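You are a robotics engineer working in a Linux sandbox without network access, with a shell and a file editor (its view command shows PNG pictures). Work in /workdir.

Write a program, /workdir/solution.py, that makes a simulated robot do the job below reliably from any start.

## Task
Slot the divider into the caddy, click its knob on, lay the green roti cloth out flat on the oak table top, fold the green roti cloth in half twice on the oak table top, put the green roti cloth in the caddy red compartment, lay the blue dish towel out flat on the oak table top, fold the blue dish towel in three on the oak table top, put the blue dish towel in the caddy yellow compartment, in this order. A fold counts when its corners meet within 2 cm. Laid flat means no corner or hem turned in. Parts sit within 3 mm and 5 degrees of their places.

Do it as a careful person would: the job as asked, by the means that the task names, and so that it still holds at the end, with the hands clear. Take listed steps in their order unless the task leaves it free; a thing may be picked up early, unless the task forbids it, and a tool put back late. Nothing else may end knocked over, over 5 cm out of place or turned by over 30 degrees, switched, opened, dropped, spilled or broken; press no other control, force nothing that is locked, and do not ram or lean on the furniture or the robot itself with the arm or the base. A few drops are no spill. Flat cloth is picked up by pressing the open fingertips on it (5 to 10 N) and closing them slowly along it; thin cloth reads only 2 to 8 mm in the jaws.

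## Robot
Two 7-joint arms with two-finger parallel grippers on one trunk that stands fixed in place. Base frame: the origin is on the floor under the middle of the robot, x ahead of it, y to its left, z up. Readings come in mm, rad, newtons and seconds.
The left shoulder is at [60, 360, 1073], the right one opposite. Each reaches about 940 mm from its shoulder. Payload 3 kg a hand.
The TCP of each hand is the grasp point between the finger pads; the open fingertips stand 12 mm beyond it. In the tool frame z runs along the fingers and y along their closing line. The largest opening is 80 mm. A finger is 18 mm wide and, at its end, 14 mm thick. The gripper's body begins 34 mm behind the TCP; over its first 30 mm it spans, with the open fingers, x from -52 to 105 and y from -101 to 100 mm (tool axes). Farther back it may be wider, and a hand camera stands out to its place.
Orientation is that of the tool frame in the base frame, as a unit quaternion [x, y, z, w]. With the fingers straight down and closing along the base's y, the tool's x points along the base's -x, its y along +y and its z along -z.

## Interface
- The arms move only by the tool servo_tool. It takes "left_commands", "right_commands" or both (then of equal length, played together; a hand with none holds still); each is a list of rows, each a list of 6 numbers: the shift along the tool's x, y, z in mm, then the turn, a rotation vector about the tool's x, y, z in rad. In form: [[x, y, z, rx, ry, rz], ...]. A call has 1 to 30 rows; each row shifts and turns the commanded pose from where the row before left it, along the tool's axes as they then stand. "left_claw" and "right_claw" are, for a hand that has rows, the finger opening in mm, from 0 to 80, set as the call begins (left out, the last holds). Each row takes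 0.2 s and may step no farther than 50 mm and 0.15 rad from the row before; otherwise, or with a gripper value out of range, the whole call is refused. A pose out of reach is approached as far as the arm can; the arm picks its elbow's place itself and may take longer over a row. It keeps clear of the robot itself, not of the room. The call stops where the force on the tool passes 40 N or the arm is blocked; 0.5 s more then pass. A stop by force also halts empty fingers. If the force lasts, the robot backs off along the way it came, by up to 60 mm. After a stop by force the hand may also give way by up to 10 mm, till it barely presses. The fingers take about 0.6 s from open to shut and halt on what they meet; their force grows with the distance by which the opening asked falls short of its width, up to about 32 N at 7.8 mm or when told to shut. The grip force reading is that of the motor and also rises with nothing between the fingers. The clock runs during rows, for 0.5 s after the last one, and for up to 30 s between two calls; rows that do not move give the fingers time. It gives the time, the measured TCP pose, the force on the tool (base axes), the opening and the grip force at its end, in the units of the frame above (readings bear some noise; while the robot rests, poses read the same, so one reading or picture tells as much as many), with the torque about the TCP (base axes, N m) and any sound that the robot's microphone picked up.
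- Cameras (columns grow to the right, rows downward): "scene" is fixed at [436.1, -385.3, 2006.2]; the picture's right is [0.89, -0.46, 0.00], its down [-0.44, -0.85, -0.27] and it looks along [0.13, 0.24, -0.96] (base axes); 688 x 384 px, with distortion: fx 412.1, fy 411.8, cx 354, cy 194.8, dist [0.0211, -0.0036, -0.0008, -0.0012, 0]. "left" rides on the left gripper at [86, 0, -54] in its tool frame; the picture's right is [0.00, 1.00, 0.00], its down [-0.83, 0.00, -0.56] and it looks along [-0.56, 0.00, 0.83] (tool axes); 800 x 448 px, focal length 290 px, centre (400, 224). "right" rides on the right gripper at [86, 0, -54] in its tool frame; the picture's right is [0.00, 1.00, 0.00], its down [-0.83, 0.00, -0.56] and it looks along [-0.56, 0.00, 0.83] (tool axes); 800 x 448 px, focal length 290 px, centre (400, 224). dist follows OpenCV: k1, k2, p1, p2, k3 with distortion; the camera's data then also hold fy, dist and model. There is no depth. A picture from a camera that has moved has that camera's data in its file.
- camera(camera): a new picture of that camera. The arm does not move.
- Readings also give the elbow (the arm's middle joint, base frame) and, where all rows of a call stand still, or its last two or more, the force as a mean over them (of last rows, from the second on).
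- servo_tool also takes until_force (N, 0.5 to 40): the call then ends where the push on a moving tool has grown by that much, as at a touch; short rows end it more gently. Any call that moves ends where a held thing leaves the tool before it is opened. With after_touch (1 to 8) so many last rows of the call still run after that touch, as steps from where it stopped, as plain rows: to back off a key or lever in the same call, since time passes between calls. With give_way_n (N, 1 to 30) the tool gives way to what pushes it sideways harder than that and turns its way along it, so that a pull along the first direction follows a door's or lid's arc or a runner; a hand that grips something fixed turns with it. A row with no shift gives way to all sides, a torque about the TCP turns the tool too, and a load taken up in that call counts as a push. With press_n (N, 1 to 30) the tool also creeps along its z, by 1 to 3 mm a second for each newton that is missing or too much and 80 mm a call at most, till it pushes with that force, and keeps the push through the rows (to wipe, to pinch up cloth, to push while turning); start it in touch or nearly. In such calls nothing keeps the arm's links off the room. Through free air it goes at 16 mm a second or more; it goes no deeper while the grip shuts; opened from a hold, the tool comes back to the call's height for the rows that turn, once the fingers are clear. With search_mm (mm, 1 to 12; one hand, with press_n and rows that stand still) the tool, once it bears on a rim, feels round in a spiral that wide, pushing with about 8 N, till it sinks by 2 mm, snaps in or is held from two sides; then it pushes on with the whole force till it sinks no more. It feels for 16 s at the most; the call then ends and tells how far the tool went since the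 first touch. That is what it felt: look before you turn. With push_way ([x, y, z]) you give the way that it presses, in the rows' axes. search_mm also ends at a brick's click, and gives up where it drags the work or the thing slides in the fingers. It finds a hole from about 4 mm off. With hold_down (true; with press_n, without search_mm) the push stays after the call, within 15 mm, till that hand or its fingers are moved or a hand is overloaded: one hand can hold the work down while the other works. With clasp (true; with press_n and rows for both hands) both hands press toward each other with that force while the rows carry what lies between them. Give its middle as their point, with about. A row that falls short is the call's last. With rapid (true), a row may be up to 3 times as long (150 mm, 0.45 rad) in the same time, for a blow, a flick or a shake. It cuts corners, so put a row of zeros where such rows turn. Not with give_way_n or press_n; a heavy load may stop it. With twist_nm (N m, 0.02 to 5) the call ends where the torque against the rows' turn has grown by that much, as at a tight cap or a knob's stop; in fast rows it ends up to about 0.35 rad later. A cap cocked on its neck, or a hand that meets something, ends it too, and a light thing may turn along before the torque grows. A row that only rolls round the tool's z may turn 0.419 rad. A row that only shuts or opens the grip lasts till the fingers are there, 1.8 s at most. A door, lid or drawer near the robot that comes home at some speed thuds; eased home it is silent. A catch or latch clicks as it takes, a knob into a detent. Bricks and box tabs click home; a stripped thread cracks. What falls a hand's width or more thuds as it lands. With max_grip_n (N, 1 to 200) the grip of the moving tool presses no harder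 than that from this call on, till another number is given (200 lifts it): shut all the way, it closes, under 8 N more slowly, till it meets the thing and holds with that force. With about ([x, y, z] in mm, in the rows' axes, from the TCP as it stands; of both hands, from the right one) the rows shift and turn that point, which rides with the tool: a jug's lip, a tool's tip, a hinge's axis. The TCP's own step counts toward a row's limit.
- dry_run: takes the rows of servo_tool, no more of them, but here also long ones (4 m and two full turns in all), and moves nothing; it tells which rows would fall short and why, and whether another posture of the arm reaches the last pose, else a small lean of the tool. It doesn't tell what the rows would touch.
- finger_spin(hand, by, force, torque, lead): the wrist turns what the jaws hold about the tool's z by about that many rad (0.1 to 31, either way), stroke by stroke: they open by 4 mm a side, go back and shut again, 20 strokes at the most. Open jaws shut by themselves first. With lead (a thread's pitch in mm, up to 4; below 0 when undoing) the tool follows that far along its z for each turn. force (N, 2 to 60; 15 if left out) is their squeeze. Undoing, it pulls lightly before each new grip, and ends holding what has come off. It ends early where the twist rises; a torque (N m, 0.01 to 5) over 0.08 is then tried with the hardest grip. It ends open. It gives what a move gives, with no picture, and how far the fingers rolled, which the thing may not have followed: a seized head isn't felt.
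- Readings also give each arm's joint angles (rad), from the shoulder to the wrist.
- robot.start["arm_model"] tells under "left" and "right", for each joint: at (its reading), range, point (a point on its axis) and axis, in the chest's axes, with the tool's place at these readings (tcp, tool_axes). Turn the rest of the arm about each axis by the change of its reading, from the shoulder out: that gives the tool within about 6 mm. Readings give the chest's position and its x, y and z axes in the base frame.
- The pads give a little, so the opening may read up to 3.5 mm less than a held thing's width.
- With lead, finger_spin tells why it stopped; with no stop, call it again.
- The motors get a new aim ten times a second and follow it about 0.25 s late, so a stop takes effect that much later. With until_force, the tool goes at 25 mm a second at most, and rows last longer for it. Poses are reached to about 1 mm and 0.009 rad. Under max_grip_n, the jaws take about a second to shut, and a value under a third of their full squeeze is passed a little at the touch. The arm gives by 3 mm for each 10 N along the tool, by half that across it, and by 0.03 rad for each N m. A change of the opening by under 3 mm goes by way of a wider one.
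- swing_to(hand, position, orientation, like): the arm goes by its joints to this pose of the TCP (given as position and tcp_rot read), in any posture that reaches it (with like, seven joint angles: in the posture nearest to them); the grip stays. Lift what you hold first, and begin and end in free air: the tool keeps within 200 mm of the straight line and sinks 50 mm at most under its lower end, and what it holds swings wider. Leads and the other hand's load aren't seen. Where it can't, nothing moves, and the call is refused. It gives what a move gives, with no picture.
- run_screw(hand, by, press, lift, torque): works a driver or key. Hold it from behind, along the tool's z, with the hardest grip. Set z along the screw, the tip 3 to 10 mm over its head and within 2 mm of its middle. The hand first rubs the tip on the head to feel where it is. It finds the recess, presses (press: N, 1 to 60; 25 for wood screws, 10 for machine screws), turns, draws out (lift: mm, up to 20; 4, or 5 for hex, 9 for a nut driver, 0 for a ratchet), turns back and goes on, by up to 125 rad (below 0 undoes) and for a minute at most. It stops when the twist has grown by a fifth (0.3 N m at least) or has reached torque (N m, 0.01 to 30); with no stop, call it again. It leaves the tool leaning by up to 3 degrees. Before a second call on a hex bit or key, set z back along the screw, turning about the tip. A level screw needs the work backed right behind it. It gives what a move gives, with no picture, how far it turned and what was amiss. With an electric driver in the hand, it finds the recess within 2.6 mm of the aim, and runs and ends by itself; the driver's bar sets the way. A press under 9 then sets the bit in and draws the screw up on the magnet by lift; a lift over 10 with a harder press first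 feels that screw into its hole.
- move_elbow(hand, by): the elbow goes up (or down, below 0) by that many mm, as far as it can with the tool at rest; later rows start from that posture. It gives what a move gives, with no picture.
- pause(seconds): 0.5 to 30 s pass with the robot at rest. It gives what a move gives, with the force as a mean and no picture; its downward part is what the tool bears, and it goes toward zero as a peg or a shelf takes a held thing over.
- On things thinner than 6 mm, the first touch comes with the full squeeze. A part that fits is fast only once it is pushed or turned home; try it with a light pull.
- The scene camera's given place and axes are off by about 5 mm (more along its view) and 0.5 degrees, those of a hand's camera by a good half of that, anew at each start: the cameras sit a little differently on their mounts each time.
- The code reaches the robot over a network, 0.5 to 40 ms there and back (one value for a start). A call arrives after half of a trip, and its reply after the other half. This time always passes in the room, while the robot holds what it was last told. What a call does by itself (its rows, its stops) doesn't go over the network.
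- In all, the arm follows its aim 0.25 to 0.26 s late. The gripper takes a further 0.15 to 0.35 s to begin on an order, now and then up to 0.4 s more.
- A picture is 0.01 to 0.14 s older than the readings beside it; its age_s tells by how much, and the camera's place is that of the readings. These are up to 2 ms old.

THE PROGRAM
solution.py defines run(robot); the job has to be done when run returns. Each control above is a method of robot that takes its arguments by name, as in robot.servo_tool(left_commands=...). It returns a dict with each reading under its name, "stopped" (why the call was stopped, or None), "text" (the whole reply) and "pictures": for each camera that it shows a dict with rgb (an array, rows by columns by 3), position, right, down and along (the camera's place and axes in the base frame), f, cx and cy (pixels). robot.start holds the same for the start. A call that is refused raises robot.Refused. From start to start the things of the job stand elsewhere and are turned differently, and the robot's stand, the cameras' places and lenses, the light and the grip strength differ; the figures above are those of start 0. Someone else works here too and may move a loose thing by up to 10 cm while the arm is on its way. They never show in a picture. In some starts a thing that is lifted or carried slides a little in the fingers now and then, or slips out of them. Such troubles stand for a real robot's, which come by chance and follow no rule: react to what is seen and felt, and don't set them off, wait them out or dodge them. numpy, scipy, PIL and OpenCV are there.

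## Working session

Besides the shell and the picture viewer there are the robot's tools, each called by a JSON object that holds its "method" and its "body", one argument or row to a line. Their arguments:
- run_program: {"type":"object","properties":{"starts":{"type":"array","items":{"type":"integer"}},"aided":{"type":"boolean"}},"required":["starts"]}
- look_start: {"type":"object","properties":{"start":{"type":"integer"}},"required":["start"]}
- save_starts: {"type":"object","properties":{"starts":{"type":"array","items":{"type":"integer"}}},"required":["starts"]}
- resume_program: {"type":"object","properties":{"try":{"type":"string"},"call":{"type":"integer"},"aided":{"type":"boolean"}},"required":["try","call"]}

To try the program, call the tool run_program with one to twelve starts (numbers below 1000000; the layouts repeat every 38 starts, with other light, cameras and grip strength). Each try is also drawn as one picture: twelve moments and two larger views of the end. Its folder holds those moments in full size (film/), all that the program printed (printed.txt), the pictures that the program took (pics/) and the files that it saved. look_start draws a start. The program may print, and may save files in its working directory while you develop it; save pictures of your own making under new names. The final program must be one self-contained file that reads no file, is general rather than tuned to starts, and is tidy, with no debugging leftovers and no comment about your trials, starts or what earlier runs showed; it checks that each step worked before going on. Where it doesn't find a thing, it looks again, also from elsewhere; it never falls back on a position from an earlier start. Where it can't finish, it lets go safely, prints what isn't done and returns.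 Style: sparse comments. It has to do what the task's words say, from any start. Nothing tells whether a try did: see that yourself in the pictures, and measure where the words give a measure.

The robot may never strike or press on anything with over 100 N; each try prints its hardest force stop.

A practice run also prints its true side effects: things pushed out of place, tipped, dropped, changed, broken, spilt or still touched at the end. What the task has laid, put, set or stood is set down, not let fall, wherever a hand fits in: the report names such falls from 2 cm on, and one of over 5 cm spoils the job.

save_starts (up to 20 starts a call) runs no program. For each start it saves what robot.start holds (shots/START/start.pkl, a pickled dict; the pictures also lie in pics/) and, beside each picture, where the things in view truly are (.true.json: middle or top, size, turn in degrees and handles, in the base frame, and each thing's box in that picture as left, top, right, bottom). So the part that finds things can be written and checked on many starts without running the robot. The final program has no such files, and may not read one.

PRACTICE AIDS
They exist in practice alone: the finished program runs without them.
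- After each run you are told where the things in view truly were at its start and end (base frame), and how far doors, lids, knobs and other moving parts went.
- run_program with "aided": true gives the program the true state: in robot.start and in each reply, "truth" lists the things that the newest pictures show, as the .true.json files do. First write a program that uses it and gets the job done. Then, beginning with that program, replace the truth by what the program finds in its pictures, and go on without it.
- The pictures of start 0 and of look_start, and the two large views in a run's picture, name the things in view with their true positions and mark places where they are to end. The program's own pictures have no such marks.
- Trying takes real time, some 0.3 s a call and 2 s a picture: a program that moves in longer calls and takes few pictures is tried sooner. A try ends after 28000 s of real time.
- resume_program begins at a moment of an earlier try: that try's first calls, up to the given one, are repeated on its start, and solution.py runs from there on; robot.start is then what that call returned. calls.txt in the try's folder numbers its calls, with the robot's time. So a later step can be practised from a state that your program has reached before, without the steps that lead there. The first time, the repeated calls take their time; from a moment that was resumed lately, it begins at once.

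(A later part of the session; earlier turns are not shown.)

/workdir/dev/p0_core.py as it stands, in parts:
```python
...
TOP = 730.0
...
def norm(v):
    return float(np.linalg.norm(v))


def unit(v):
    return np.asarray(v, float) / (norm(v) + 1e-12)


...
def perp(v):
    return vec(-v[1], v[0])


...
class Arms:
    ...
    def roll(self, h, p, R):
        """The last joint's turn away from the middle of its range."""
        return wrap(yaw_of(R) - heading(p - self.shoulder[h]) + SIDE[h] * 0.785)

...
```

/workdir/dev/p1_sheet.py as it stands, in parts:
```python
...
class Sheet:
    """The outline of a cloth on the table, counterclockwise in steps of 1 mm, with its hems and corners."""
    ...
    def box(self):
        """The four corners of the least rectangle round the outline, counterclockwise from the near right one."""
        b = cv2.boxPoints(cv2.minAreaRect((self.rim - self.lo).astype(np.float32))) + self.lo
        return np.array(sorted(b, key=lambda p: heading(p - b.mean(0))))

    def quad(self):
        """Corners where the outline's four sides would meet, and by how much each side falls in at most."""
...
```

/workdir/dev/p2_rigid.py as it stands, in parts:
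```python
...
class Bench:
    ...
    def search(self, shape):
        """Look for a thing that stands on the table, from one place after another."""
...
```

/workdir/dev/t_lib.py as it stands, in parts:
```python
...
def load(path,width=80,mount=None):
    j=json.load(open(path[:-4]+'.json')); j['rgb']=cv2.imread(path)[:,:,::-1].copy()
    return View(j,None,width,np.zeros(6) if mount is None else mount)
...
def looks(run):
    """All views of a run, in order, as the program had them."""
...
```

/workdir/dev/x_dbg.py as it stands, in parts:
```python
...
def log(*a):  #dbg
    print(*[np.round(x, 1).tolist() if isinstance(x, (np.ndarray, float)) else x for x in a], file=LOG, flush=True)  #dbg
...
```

```bash
cd /workdir; cat > dev/gv.py <<'E'
import sys,glob,cv2,numpy as np
# gv.py out pattern runs... : one row per run of the debug pictures whose names match
import re
S=int(sys.argv[2]); rows=[]
for r in sys.argv[4:]:
  for d in sorted(glob.glob(f'/workdir/runs/{r}*')):
    ims=[]; ws=[]
    for f in sorted(glob.glob(d+'/[csw][0-9]*.png'),key=lambda f:f.split('/')[-1][1:4]):
        n=f.split('/')[-1]
        if not re.search(sys.argv[3],n): continue
        im=cv2.imread(f)
        if n[0]=='w':
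            ws.append(im)
            if len(ws)<2: continue
            im=np.vstack(ws); ws=[]
        elif n[0]=='s':
            m=((im[...,0]==0)&(im[...,1]==255)&(im[...,2]==255))|((im[...,0]==0)&(im[...,1]==0)&(im[...,2]==255))
            ys,xs=np.nonzero(m)
            if len(xs): c=((xs.min()+xs.max())/2,(ys.min()+ys.max())/2); k=int(max(np.ptp(xs),np.ptp(ys),130)+50); im=cv2.getRectSubPix(im,(k,k),c)
        else: im=im[90:350,270:530]
        sc=S/im.shape[0]; im=cv2.resize(im,(int(im.shape[1]*sc),S),interpolation=cv2.INTER_AREA if sc<1 else cv2.INTER_CUBIC)
        cv2.putText(im,d.split('start')[1]+' '+n[1:-4],(3,S-5),0,0.42,(0,255,255),1); ims.append(im)
    row=[]
    for im in ims:
        if sum(i.shape[1] for i in row)+im.shape[1]>2000: rows.append(np.hstack(row)); row=[]
        row.append(im)
    if row: rows.append(np.hstack(row))
if len(sys.argv[1].split(':'))>1:
    out=[]; 
    for r in rows:
        if out and out[-1].shape[1]+r.shape[1]+6<=2000: out[-1]=np.hstack([out[-1],r[:,:6]*0,r])
        else: out.append(r)
    rows=out
W=max(r.shape[1] for r in rows)
cv2.imwrite('/workdir/view/'+sys.argv[1].split(':')[0]+'.png',np.vstack([cv2.copyMakeBorder(r,0,2,0,W-r.shape[1],0) for r in rows]))
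E
python dev/gv.py a 330 . 036; grep -E '^(press|pinch|laid)' runs/036*/log.txt | cut -c1-260
```

```text
press t 246.1 ['stops so far: 1, the hardest at 40 N'] ('l', [596.7, 281.6, 743.4], [-0.3, 0.0, 6.2], 76.8, array([-0.188,  0.642,  0.281,  2.171, -0.473,  0.386, -1.178])) ('r', [577.5, 27.5, 743.5], [-0.9, -0.8, 6.9], 77.3, array([ 0.304,  0.855,  0.353,  1.
pinch t 252.2 ['stops so far: 1, the hardest at 40 N'] ('l', [597.0, 281.7, 743.5], [-0.7, -0.1, 5.2], 2.2, array([-0.195,  0.642,  0.286,  2.171, -0.471,  0.384, -1.185])) ('r', [577.8, 28.1, 743.5], [-0.5, -0.5, 7.7], 11.7, array([ 0.305,  0.855,  0.351,  1.
laid t 259.5 ['stops so far: 1, the hardest at 40 N'] ('l', [717.3, 43.7, 751.9], [0.2, 0.6, -0.1], 2.4, array([ 0.084,  1.206,  0.569,  1.108, -0.517,  1.122, -2.454])) ('r', [462.8, 26.4, 751.2], [0.1, -0.8, 3.6], 3.0, array([ 0.764,  0.609, -0.026,  2.201, 
press t 282.4 ['stops so far: 1, the hardest at 40 N'] ('l', [583.0, 135.4, 744.2], [-1.0, 1.8, 6.3], 76.1, array([-0.112,  0.742,  0.469,  2.051, -0.693,  0.508, -0.552])) ('r', [598.3, 20.2, 743.8], [-0.9, -0.2, 7.1], 75.4, array([ 0.518,  0.838,  0.101,  1.
pinch t 288.5 ['stops so far: 1, the hardest at 40 N'] ('l', [583.7, 135.0, 744.2], [0.3, -0.2, 5.6], 2.8, array([-0.11 ,  0.74 ,  0.466,  2.054, -0.696,  0.496, -0.55 ])) ('r', [598.6, 20.4, 743.8], [-0.9, -0.2, 8.2], 4.0, array([ 0.52 ,  0.838,  0.099,  1.71
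laid t 294.9 ['stops so far: 1, the hardest at 40 N'] ('l', [653.1, 120.8, 751.4], [0.1, -0.5, 1.9], 3.0, array([-0.119,  0.878,  0.524,  1.782, -0.682,  0.665, -0.766])) ('r', [654.0, 0.1, 750.6], [-0.4, -0.5, -0.5], 3.7, array([ 0.463,  0.913,  0.096,  1.543
press t 327.2 ['stops so far: 1, the hardest at 40 N'] ('l', [659.6, 3.0, 744.3], [-0.6, 1.7, 7.4], 41.9, array([ 0.019,  1.089,  0.649,  1.477, -0.803,  0.857, -3.012])) ('r', [479.1, -420.5, 960.1], [-0.3, -0.7, -0.4], 41.5, array([-0.115, -0.199, -0.03 ,  2
pinch t 333.1 ['stops so far: 1, the hardest at 40 N'] ('l', [660.1, 2.1, 744.4], [0.2, 0.4, 7.0], 4.3, array([ 0.016,  1.093,  0.653,  1.475, -0.799,  0.852, -3.018])) ('r', [479.1, -420.4, 960.1], [0.0, -0.1, -0.1], 41.5, array([-0.113, -0.199, -0.03 ,  2.61
laid t 343.3 ['stops so far: 1, the hardest at 40 N'] ('l', [469.4, 320.6, 751.5], [-0.4, -0.4, 0.1], 1.9, array([-0.077,  0.41 ,  0.096,  2.618, -0.368,  0.12 , -1.192])) ('r', [479.0, -420.7, 960.2], [-0.8, 0.3, -0.7], 41.5, array([-0.113, -0.199, -0.03 ,  2
press t 359.9 ['stops so far: 1, the hardest at 40 N'] ('l', [565.4, 241.2, 744.1], [-1.3, 0.3, 7.4], 41.6, array([-0.237,  0.632,  0.386,  2.238, -0.642,  0.377, -2.478])) ('r', [479.0, -420.5, 960.3], [-0.8, 0.3, -0.2], 41.6, array([-0.113, -0.199, -0.03 ,  
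pinch t 365.9 ['stops so far: 1, the hardest at 40 N'] ('l', [565.9, 240.6, 744.0], [0.4, 0.3, 6.2], 4.3, array([-0.234,  0.632,  0.384,  2.236, -0.642,  0.377, -2.473])) ('r', [479.0, -420.5, 960.3], [0.1, 0.2, 0.0], 41.6, array([-0.113, -0.199, -0.03 ,  2.61
laid t 375.3 ['stops so far: 1, the hardest at 40 N'] ('l', [469.0, 320.2, 748.2], [0.0, -0.1, 0.4], 2.6, array([-0.134,  0.426,  0.131,  2.608, -0.473,  0.124, -1.112])) ('r', [479.2, -420.6, 960.2], [0.1, -0.9, 0.2], 41.6, array([-0.113, -0.199, -0.03 ,  2.6
press t 390.3 ['stops so far: 1, the hardest at 40 N'] ('l', [411.6, 274.1, 743.6], [-2.7, 1.9, 15.1], 39.8, array([ 0.024,  0.4  ,  0.049,  2.716, -0.744,  0.03 ,  0.492])) ('r', [469.6, 59.2, 743.6], [-1.7, -0.7, 6.0], 39.3, array([ 0.485,  0.716,  0.281,  2
pinch t 392.6 ['stops so far: 1, the hardest at 40 N'] ('l', [411.1, 273.6, 743.4], [-4.0, 3.3, 18.0], 1.8, array([ 0.021,  0.4  ,  0.052,  2.717, -0.742,  0.033,  0.49 ])) ('r', [469.9, 59.6, 744.0], [0.4, -0.9, 6.2], 11.3, array([ 0.496,  0.714,  0.276,  2.0
laid t 409.6 ['stops so far: 1, the hardest at 40 N'] ('l', [509.9, 388.6, 766.7], [-0.4, -0.2, 0.9], 1.9, array([-0.499,  0.599,  0.445,  2.147, -0.389,  0.995, -1.424])) ('r', [473.2, 31.3, 763.6], [0.6, 0.5, -0.2], 1.8, array([ 0.429,  0.756,  0.26 ,  1.81 
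press t 424.6 ['stops so far: 1, the hardest at 40 N'] ('l', [630.7, 171.1, 744.5], [-1.1, 0.9, 7.2], 40.4, array([-0.309,  0.874,  0.604,  1.887, -0.541,  0.653, -1.705])) ('r', [466.8, 10.0, 744.7], [-0.6, -0.8, 6.2], 39.8, array([ 0.599,  0.62 ,  0.099,  2.
pinch t 426.1 ['stops so far: 1, the hardest at 40 N'] ('l', [630.5, 171.1, 744.6], [-1.0, 1.2, 7.4], 2.0, array([-0.307,  0.873,  0.602,  1.888, -0.543,  0.651, -1.702])) ('r', [466.4, 11.7, 746.7], [-2.2, -0.5, 8.0], 2.9, array([ 0.614,  0.614,  0.087,  2.26
laid t 437.9 ['stops so far: 1, the hardest at 40 N'] ('l', [713.3, 241.4, 768.9], [-0.3, 0.1, -0.3], 2.2, array([ 0.044,  0.792,  0.003,  1.857, -1.271, -0.017, -0.344])) ('r', [690.8, 13.6, 766.6], [0.2, -0.2, 1.3], 2.0, array([ 0.696,  0.913, -0.195,  1.63 
press t 454.6 ['stops so far: 1, the hardest at 40 N'] ('l', [722.9, 274.5, 744.7], [1.1, 0.6, 7.0], 39.7, array([-0.461,  1.141,  0.78 ,  1.457, -0.866,  1.091, -2.866])) ('r', [484.4, 309.7, 744.8], [-1.0, -0.5, 7.1], 39.9, array([ 0.972,  1.285,  0.122,  0.
pinch t 456.1 ['stops so far: 1, the hardest at 40 N'] ('l', [722.9, 274.4, 744.8], [-0.2, -0.4, 5.5], 1.8, array([-0.457,  1.143,  0.778,  1.452, -0.864,  1.098, -2.868])) ('r', [485.7, 310.0, 744.8], [-0.4, -0.7, 7.9], 1.8, array([ 0.972,  1.29 ,  0.122,  0.
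laid t 472.8 ['stops so far: 1, the hardest at 40 N'] ('l', [488.5, 269.9, 766.9], [1.1, -1.4, 0.8], 1.8, array([-0.527,  0.668,  0.688,  2.189, -0.452,  0.995, -1.15 ])) ('r', [468.9, 31.8, 767.1], [0.2, 1.7, 0.6], 1.8, array([ 0.148,  0.827,  0.565,  1.833, 
press t 487.8 ['stops so far: 1, the hardest at 40 N'] ('l', [722.7, 282.4, 743.5], [-1.6, 1.6, 8.3], 40.5, array([-0.396,  0.988,  0.581,  1.632, -0.74 ,  0.759, -1.145])) ('r', [712.1, 34.2, 743.4], [0.6, -0.6, 5.8], 39.9, array([ 0.305,  1.203,  0.389,  1.0
pinch t 489.6 ['stops so far: 1, the hardest at 40 N'] ('l', [722.8, 282.5, 743.6], [-1.4, 0.5, 5.5], 1.8, array([-0.396,  0.988,  0.579,  1.632, -0.74 ,  0.759, -1.145])) ('r', [712.1, 34.2, 743.3], [-0.4, 0.2, 6.1], 2.0, array([ 0.305,  1.203,  0.389,  1.075
laid t 503.1 ['stops so far: 1, the hardest at 40 N'] ('l', [714.9, 264.2, 768.1], [-0.8, 0.1, 0.4], 1.8, array([-0.147,  0.808,  0.171,  1.836, -1.459,  0.058, -0.281])) ('r', [690.2, 11.8, 767.2], [0.3, 0.3, -0.3], 2.0, array([ 0.499,  0.902,  0.026,  1.6  ,
press t 518.7 ['stops so far: 1, the hardest at 40 N'] ('l', [457.3, 20.8, 744.5], [-0.2, 0.6, 6.9], 40.2, array([ 0.34 ,  0.613,  0.267,  2.25 , -1.019,  0.269,  1.368])) ('r', [691.7, -5.9, 744.4], [-0.1, 0.0, 6.7], 40.1, array([ 0.215,  1.154,  0.426,  1.15
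pinch t 520.2 ['stops so far: 1, the hardest at 40 N'] ('l', [458.1, 20.5, 744.5], [0.5, 0.4, 8.8], 2.1, array([ 0.333,  0.614,  0.271,  2.248, -1.016,  0.262,  1.363])) ('r', [691.3, -5.1, 744.7], [-1.8, -0.4, 7.9], 1.5, array([ 0.22 ,  1.155,  0.424,  1.154,
laid t 535.7 ['stops so far: 1, the hardest at 40 N'] ('l', [489.3, 266.0, 767.7], [1.3, 0.0, -0.2], 2.2, array([-0.445,  0.632,  0.616,  2.19 , -0.389,  0.976, -1.187])) ('r', [465.6, 35.7, 765.8], [0.0, 0.9, 0.2], 1.5, array([ 0.288,  0.784,  0.424,  1.826, 
press t 550.2 ['stops so far: 1, the hardest at 40 N'] ('l', [461.3, 10.4, 744.7], [-1.2, 1.1, 6.0], 39.9, array([ 0.415,  0.616,  0.232,  2.213, -0.92 ,  0.325,  1.618])) ('r', [713.9, 2.9, 744.7], [-0.3, -1.1, 7.0], 39.4, array([ 0.271,  1.255,  0.401,  0.94
pinch t 551.9 ['stops so far: 1, the hardest at 40 N'] ('l', [462.0, 10.3, 744.4], [-1.1, 1.0, 8.2], 1.6, array([ 0.415,  0.616,  0.234,  2.213, -0.918,  0.326,  1.614])) ('r', [713.5, 3.5, 744.7], [0.5, 1.3, 6.6], 2.2, array([ 0.272,  1.255,  0.4  ,  0.942, -
laid t 568.2 ['stops so far: 1, the hardest at 40 N'] ('l', [490.3, 282.2, 767.9], [0.0, -0.7, -0.5], 2.1, array([-0.38 ,  0.592,  0.524,  2.199, -0.325,  0.96 , -1.262])) ('r', [466.2, 34.8, 768.3], [0.0, 0.9, 0.9], 1.7, array([ 0.293,  0.777,  0.415,  1.826,
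press t 584.8 ['stops so far: 1, the hardest at 40 N'] ('l', [731.8, 267.2, 744.5], [-0.7, 0.3, 7.2], 39.9, array([-0.401,  1.134,  0.717,  1.407, -0.757,  1.072, -2.707])) ('r', [473.7, 288.8, 744.9], [-0.1, 0.3, 7.0], 39.9, array([ 0.866,  1.185,  0.269,  1.
pinch t 586.5 ['stops so far: 1, the hardest at 40 N'] ('l', [731.8, 266.7, 744.6], [-0.5, -0.5, 7.8], 2.0, array([-0.394,  1.133,  0.714,  1.405, -0.761,  1.072, -2.7  ])) ('r', [473.7, 288.9, 744.9], [-2.6, 0.5, 8.4], 1.8, array([ 0.864,  1.183,  0.269,  1.0
laid t 600.9 ['stops so far: 1, the hardest at 40 N'] ('l', [490.8, 290.2, 767.8], [0.5, -0.1, 0.3], 2.0, array([-0.517,  0.639,  0.639,  2.194, -0.428,  0.99 , -1.204])) ('r', [466.8, 35.4, 767.5], [-0.3, 0.7, 0.3], 1.8, array([-0.005,  0.93 ,  0.744,  1.817,
press t 615.4 ['stops so far: 1, the hardest at 40 N'] ('l', [455.2, 28.3, 744.4], [-1.6, 2.1, 8.0], 39.5, array([ 0.372,  0.597,  0.222,  2.272, -1.012,  0.237,  1.372])) ('r', [702.9, -1.4, 744.6], [0.5, -1.0, 6.5], 40.0, array([ 0.063,  1.278,  0.707,  1.09
pinch t 616.9 ['stops so far: 1, the hardest at 40 N'] ('l', [455.9, 28.3, 744.9], [1.5, 0.7, 6.7], 2.3, array([ 0.365,  0.597,  0.225,  2.274, -1.009,  0.23 ,  1.367])) ('r', [702.7, -0.7, 744.8], [-0.1, 2.1, 6.2], 1.9, array([ 0.066,  1.278,  0.705,  1.091, 
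laid t 631.8 ['stops so far: 1, the hardest at 40 N'] ('l', [490.7, 282.7, 767.2], [-0.3, -0.4, 0.1], 2.3, array([-0.337,  0.579,  0.48 ,  2.201, -0.297,  0.949, -1.278])) ('r', [465.4, 36.2, 767.4], [0.6, 0.3, 0.5], 1.9, array([ 0.033,  0.901,  0.702,  1.824,
press t 647.6 ['stops so far: 1, the hardest at 40 N'] ('l', [592.7, 289.4, 743.6], [0.2, 1.4, 5.2], 76.6, array([-0.258,  0.646,  0.328,  2.182, -0.55 ,  0.394, -1.08 ])) ('r', [581.6, 33.3, 743.6], [-0.6, -1.5, 7.8], 77.2, array([ 0.124,  0.949,  0.569,  1.7
pinch t 653.7 ['stops so far: 1, the hardest at 40 N'] ('l', [592.7, 289.2, 743.6], [-1.0, -0.4, 8.9], 7.4, array([-0.26 ,  0.646,  0.33 ,  2.183, -0.548,  0.389, -1.08 ])) ('r', [580.8, 33.3, 743.7], [0.1, -1.3, 5.4], 3.1, array([ 0.124,  0.948,  0.567,  1.70
laid t 661.9 ['stops so far: 1, the hardest at 40 N'] ('l', [719.4, 43.4, 750.9], [-0.1, 0.4, -0.3], 3.3, array([ 0.068,  1.232,  0.611,  1.082, -0.565,  1.145, -2.433])) ('r', [462.4, 29.4, 750.2], [-0.7, 0.4, 0.5], 2.8, array([ 0.55 ,  0.63 ,  0.166,  2.159,
press t 684.7 ['stops so far: 1, the hardest at 40 N'] ('l', [593.4, 135.5, 744.0], [-0.5, 0.3, 7.2], 75.7, array([ 0.023,  0.717,  0.342,  2.033, -0.517,  0.478, -0.791])) ('r', [594.7, 21.3, 743.7], [-1.0, -0.6, 7.1], 75.7, array([ 0.342,  0.862,  0.293,  1.
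pinch t 690.8 ['stops so far: 1, the hardest at 40 N'] ('l', [593.9, 135.4, 744.1], [-0.8, -0.1, 8.8], 3.2, array([ 0.026,  0.716,  0.337,  2.035, -0.52 ,  0.468, -0.782])) ('r', [595.4, 21.7, 744.0], [-1.0, -0.7, 7.5], 2.6, array([ 0.342,  0.864,  0.293,  1.7
laid t 696.6 ['stops so far: 1, the hardest at 40 N'] ('l', [654.3, 119.3, 751.4], [-1.1, -2.2, 1.4], 3.3, array([ 0.009,  0.834,  0.389,  1.785, -0.513,  0.623, -0.85 ])) ('r', [653.1, 0.0, 751.3], [0.9, 2.1, 1.1], 2.6, array([ 0.293,  0.935,  0.295,  1.541, 
press t 719.4 ['stops so far: 1, the hardest at 40 N'] ('l', [492.7, 538.9, 979.8], [-0.7, -0.4, -0.9], 59.7, array([-0.49 , -0.11 ,  0.098,  2.454,  0.012,  0.792, -1.288])) ('r', [653.3, 56.3, 744.4], [-1.5, -1.1, 7.5], 60.4, array([ 0.386,  1.042,  0.295,  
pinch t 721.7 ['stops so far: 1, the hardest at 40 N'] ('l', [492.7, 538.9, 979.7], [-0.7, -0.6, 0.4], 59.7, array([-0.49 , -0.11 ,  0.098,  2.454,  0.012,  0.792, -1.288])) ('r', [653.4, 56.5, 744.5], [0.3, -0.4, 7.6], 5.0, array([ 0.386,  1.04 ,  0.293,  1.3
laid t 733.5 ['stops so far: 1, the hardest at 40 N'] ('l', [493.0, 538.8, 979.6], [0.1, -0.2, -0.3], 59.7, array([-0.489, -0.11 ,  0.098,  2.454,  0.012,  0.792, -1.288])) ('r', [606.1, -417.1, 770.9], [-1.0, 0.5, -0.3], 3.0, array([-0.195,  0.581,  0.058,  2
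```

View /workdir/view/a.png

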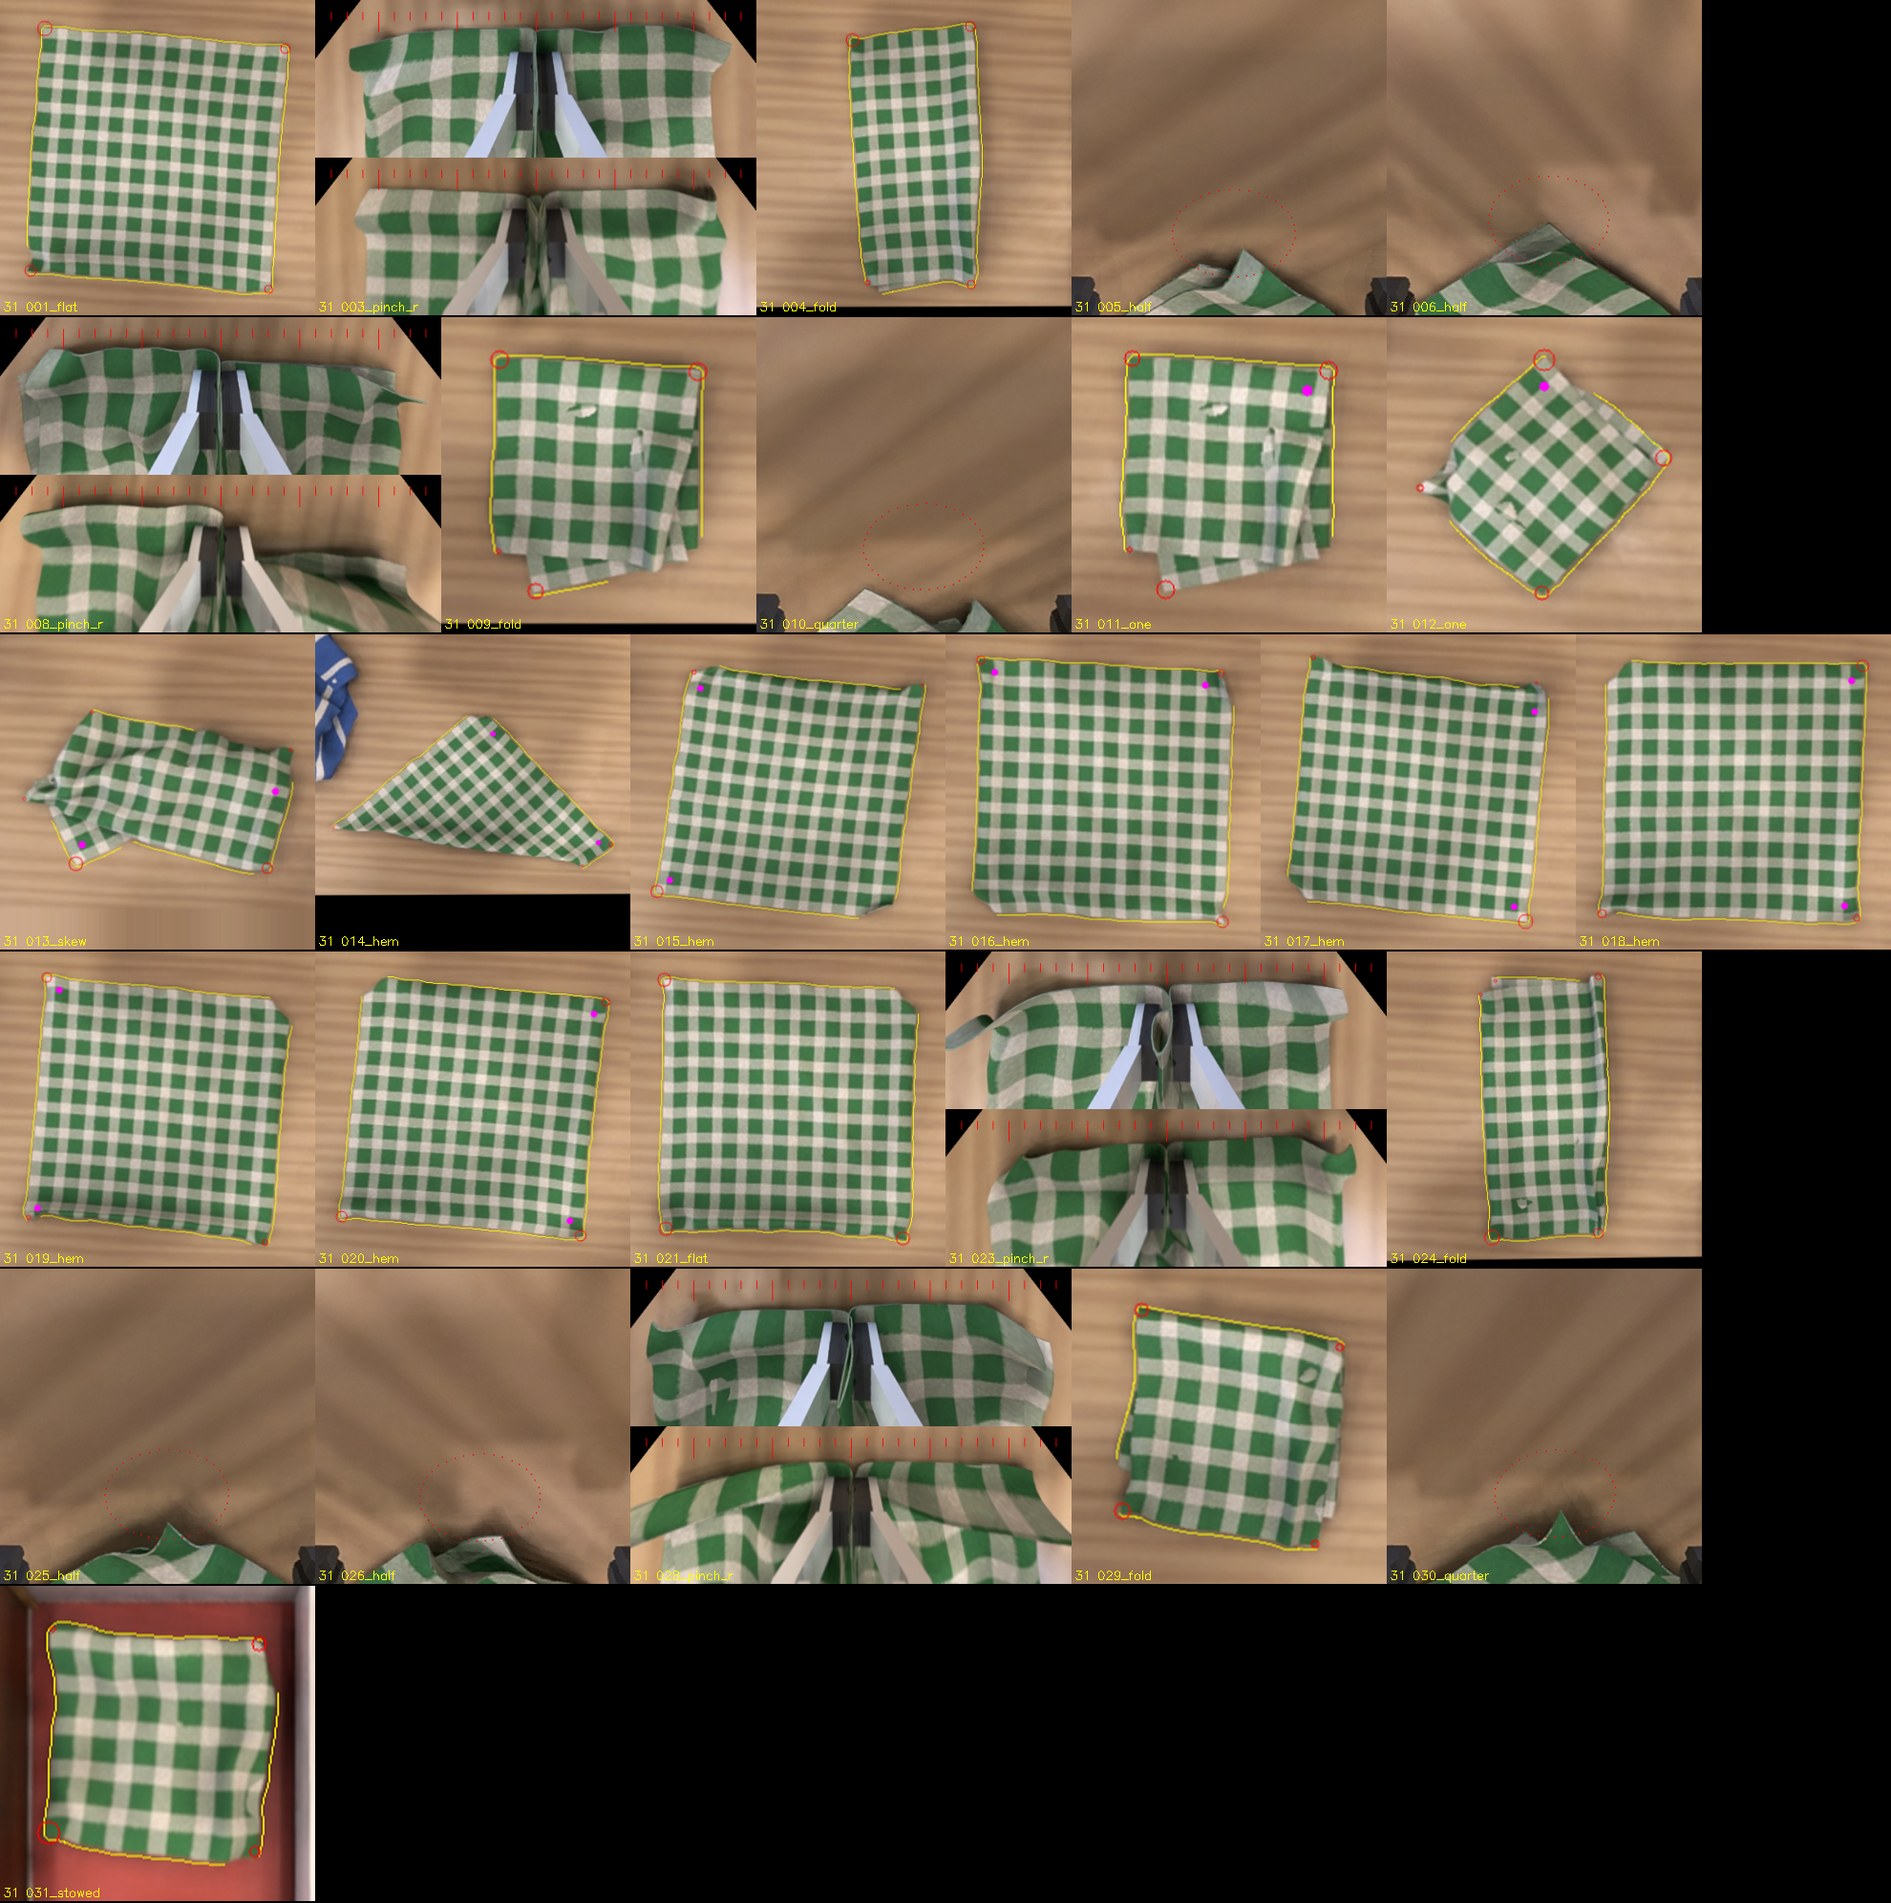

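```bash
cd /workdir; python - <<'E'
import cv2,glob,numpy as np,json
d='runs/036_start31'
P=sorted((p for p in glob.glob(d+'/pics/*.png') if '/000_' not in p),key=lambda p:int(p.split('/')[-1].split('_')[0]))
print([p.split('/')[-1][:-4] for p in P])
def g(p,box,sc):
    im=cv2.imread(p)[box[1]:box[3],box[0]:box[2]]; im=np.clip(im*(220/np.percentile(im,98)),0,255).astype(np.uint8)
    return cv2.resize(im[::-1,::-1],None,fx=sc,fy=sc,interpolation=cv2.INTER_CUBIC)
r1=np.hstack([g(P[k],(300,248,500,448),2.4) for k in (1,2,6,7)])
r2=np.hstack([g(f,(300,248,500,448),2.4) for f in sorted(glob.glob(d+'/c0*.png'))[:2]+sorted(glob.glob(d+'/c0*.png'))[3:5]])
cv2.imwrite('view/a.png',np.vstack([r1,r2]))
j=json.load(open(glob.glob('shots/0/pics/*scene*.true.json')[0])); j=j if isinstance(j,list) else j.get('things',j)
print([t for t in j if 'cloth' in t['name'] or 'towel' in t['name']])
E
```

```text
['343_left', '351_left', '352_right', '357_left', '360_left', '364_left', '371_left', '372_right', '377_left', '380_left', '387_left', '402_left', '415_left', '431_left', '446_left', '461_left', '478_left', '493_left', '508_left', '523_left', '538_left', '545_left', '546_right', '552_left', '555_left', '558_left', '565_left', '566_right', '570_left', '574_left', '576_right', '580_right', '585_right', '588_right', '590_right', '595_right']
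[{'name': 'green roti cloth', 'centre': [480.0, 359.0, 746.0], 'corners': [[342.0, 411.0, 731.0], [449.0, 230.0, 749.0], [586.0, 332.0, 731.0], [523.0, 434.0, 744.0]], 'top_z': 780.0, 'box': [226, 80, 301, 139]}, {'name': 'blue dish towel', 'centre': [772.0, 228.0, 751.0], 'corners': [[700.0, 330.0, 741.0], [783.0, 72.0, 738.0], [839.0, 142.0, 740.0], [730.0, 340.0, 755.0]], 'top_z': 793.0, 'box': [337, 75, 392, 137]}]
```

View /workdir/view/a.png

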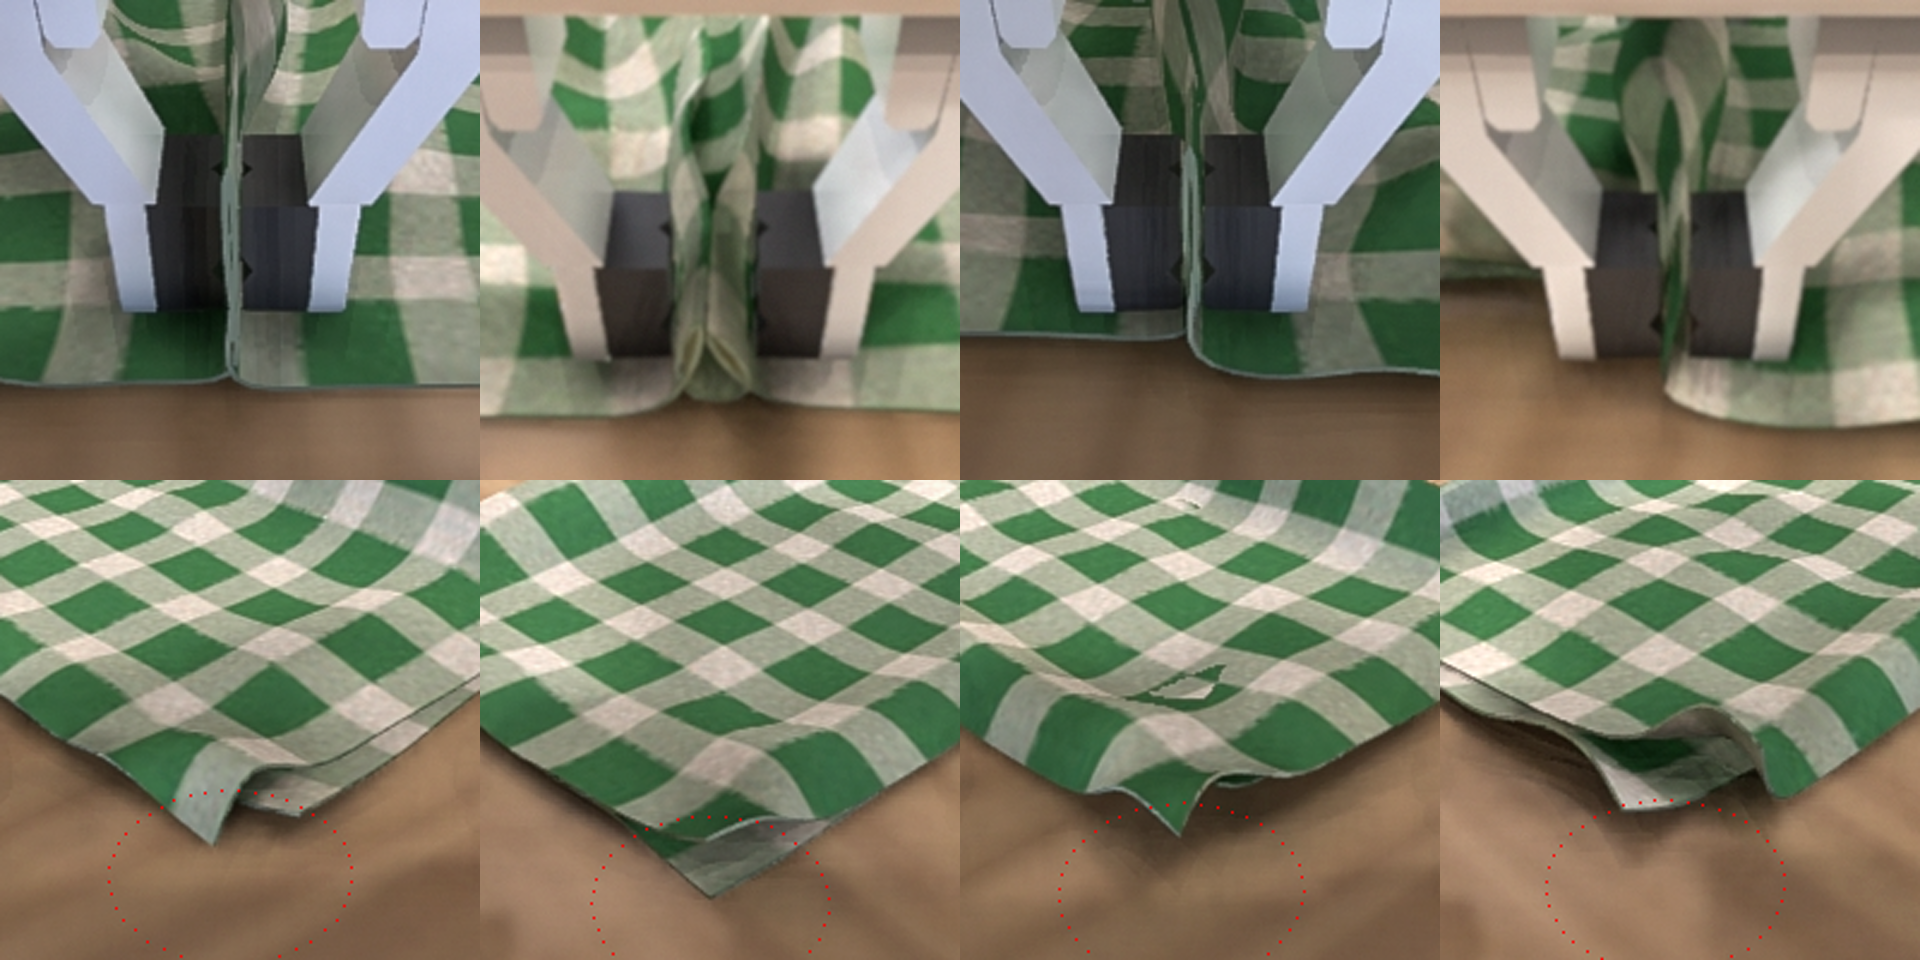

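```bash
cd /workdir; cat > dev/t_land.py <<'E'
exec(open('/workdir/dev/t_lib.py').read()); exec(open('/workdir/dev/p1_sheet.py').read())
import re
for d in sys.argv[1:]:
  for run in sorted(glob.glob(f'/workdir/runs/{d}*')):
    run=run.split('/')[-1]; L=looks(run); n=0; laid=None; sp=None
    for l in open(f'/workdir/runs/{run}/log.txt'):
        if l.startswith('look '): n=int(l.split()[1])
        elif l.startswith('spread'): sp=l.split()[1:]
        elif l.startswith('laid') and sp:
            laid=[np.array(eval(m)) for m in re.findall(r"\('[lr]', (\[.*?\])",l)],sp; sp=None
        elif l.startswith('survey') and laid:
            (pl,pr),s0=laid; laid=None; col=l.split()[1]
            if int(l.split()[2])<(78000 if col=='green' else 90000): continue
            c=(pl+pr)[:2]/2; s=Sheet(L[n-1],col,np.maximum(c-420,(340,-140)),c+420,TOP+2); q,dents=s.quad()
            k=np.argmin([norm((q[k]+q[(k+1)%4])/2-c) for k in range(4)]); a,b=q[k],q[(k+1)%4]; t=unit(b-a)
            hs=sorted((pl[:2],pr[:2]),key=lambda p:p@t)
            print(run,col,s0,'ahead',[round((p-a)@perp(t)) for p in hs],'side',round((hs[0]-a)@t),round((b-hs[1])@t),'len',round(norm(b-a)),round(norm(q[k-1]-a)),'dents',np.roll(dents,-k).round())
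E
python dev/t_land.py 036 02[2-6]
```

```text
036_start31 green ['1', '218.4', '229.6'] ahead [28, 30] side 13 45 len 287 283 dents [ 3.  7. 15.  8.]
036_start31 green ['-1', '231.4', '233.4'] ahead [41, 34] side 30 20 len 289 289 dents [12. 11.  2.  7.]
036_start31 green ['1', '234.7', '250.1'] ahead [27, 33] side 29 9 len 292 279 dents [ 3. 11. 11.  9.]
036_start31 green ['-1', '228.4', '233.1'] ahead [38, 24] side 19 36 len 286 283 dents [ 4.  2.  6. 15.]
036_start31 green ['-1', '246.9', '247.3'] ahead [25, 32] side 16 26 len 291 278 dents [ 2.  8. 13.  1.]
036_start31 green ['-1', '251.5', '256.0'] ahead [33, 33] side 11 20 len 287 287 dents [ 1.  2. 10. 12.]
036_start31 green ['-1', '241.5', '246.9'] ahead [42, 27] side 24 18 len 289 284 dents [ 3. 10. 11.  5.]
```

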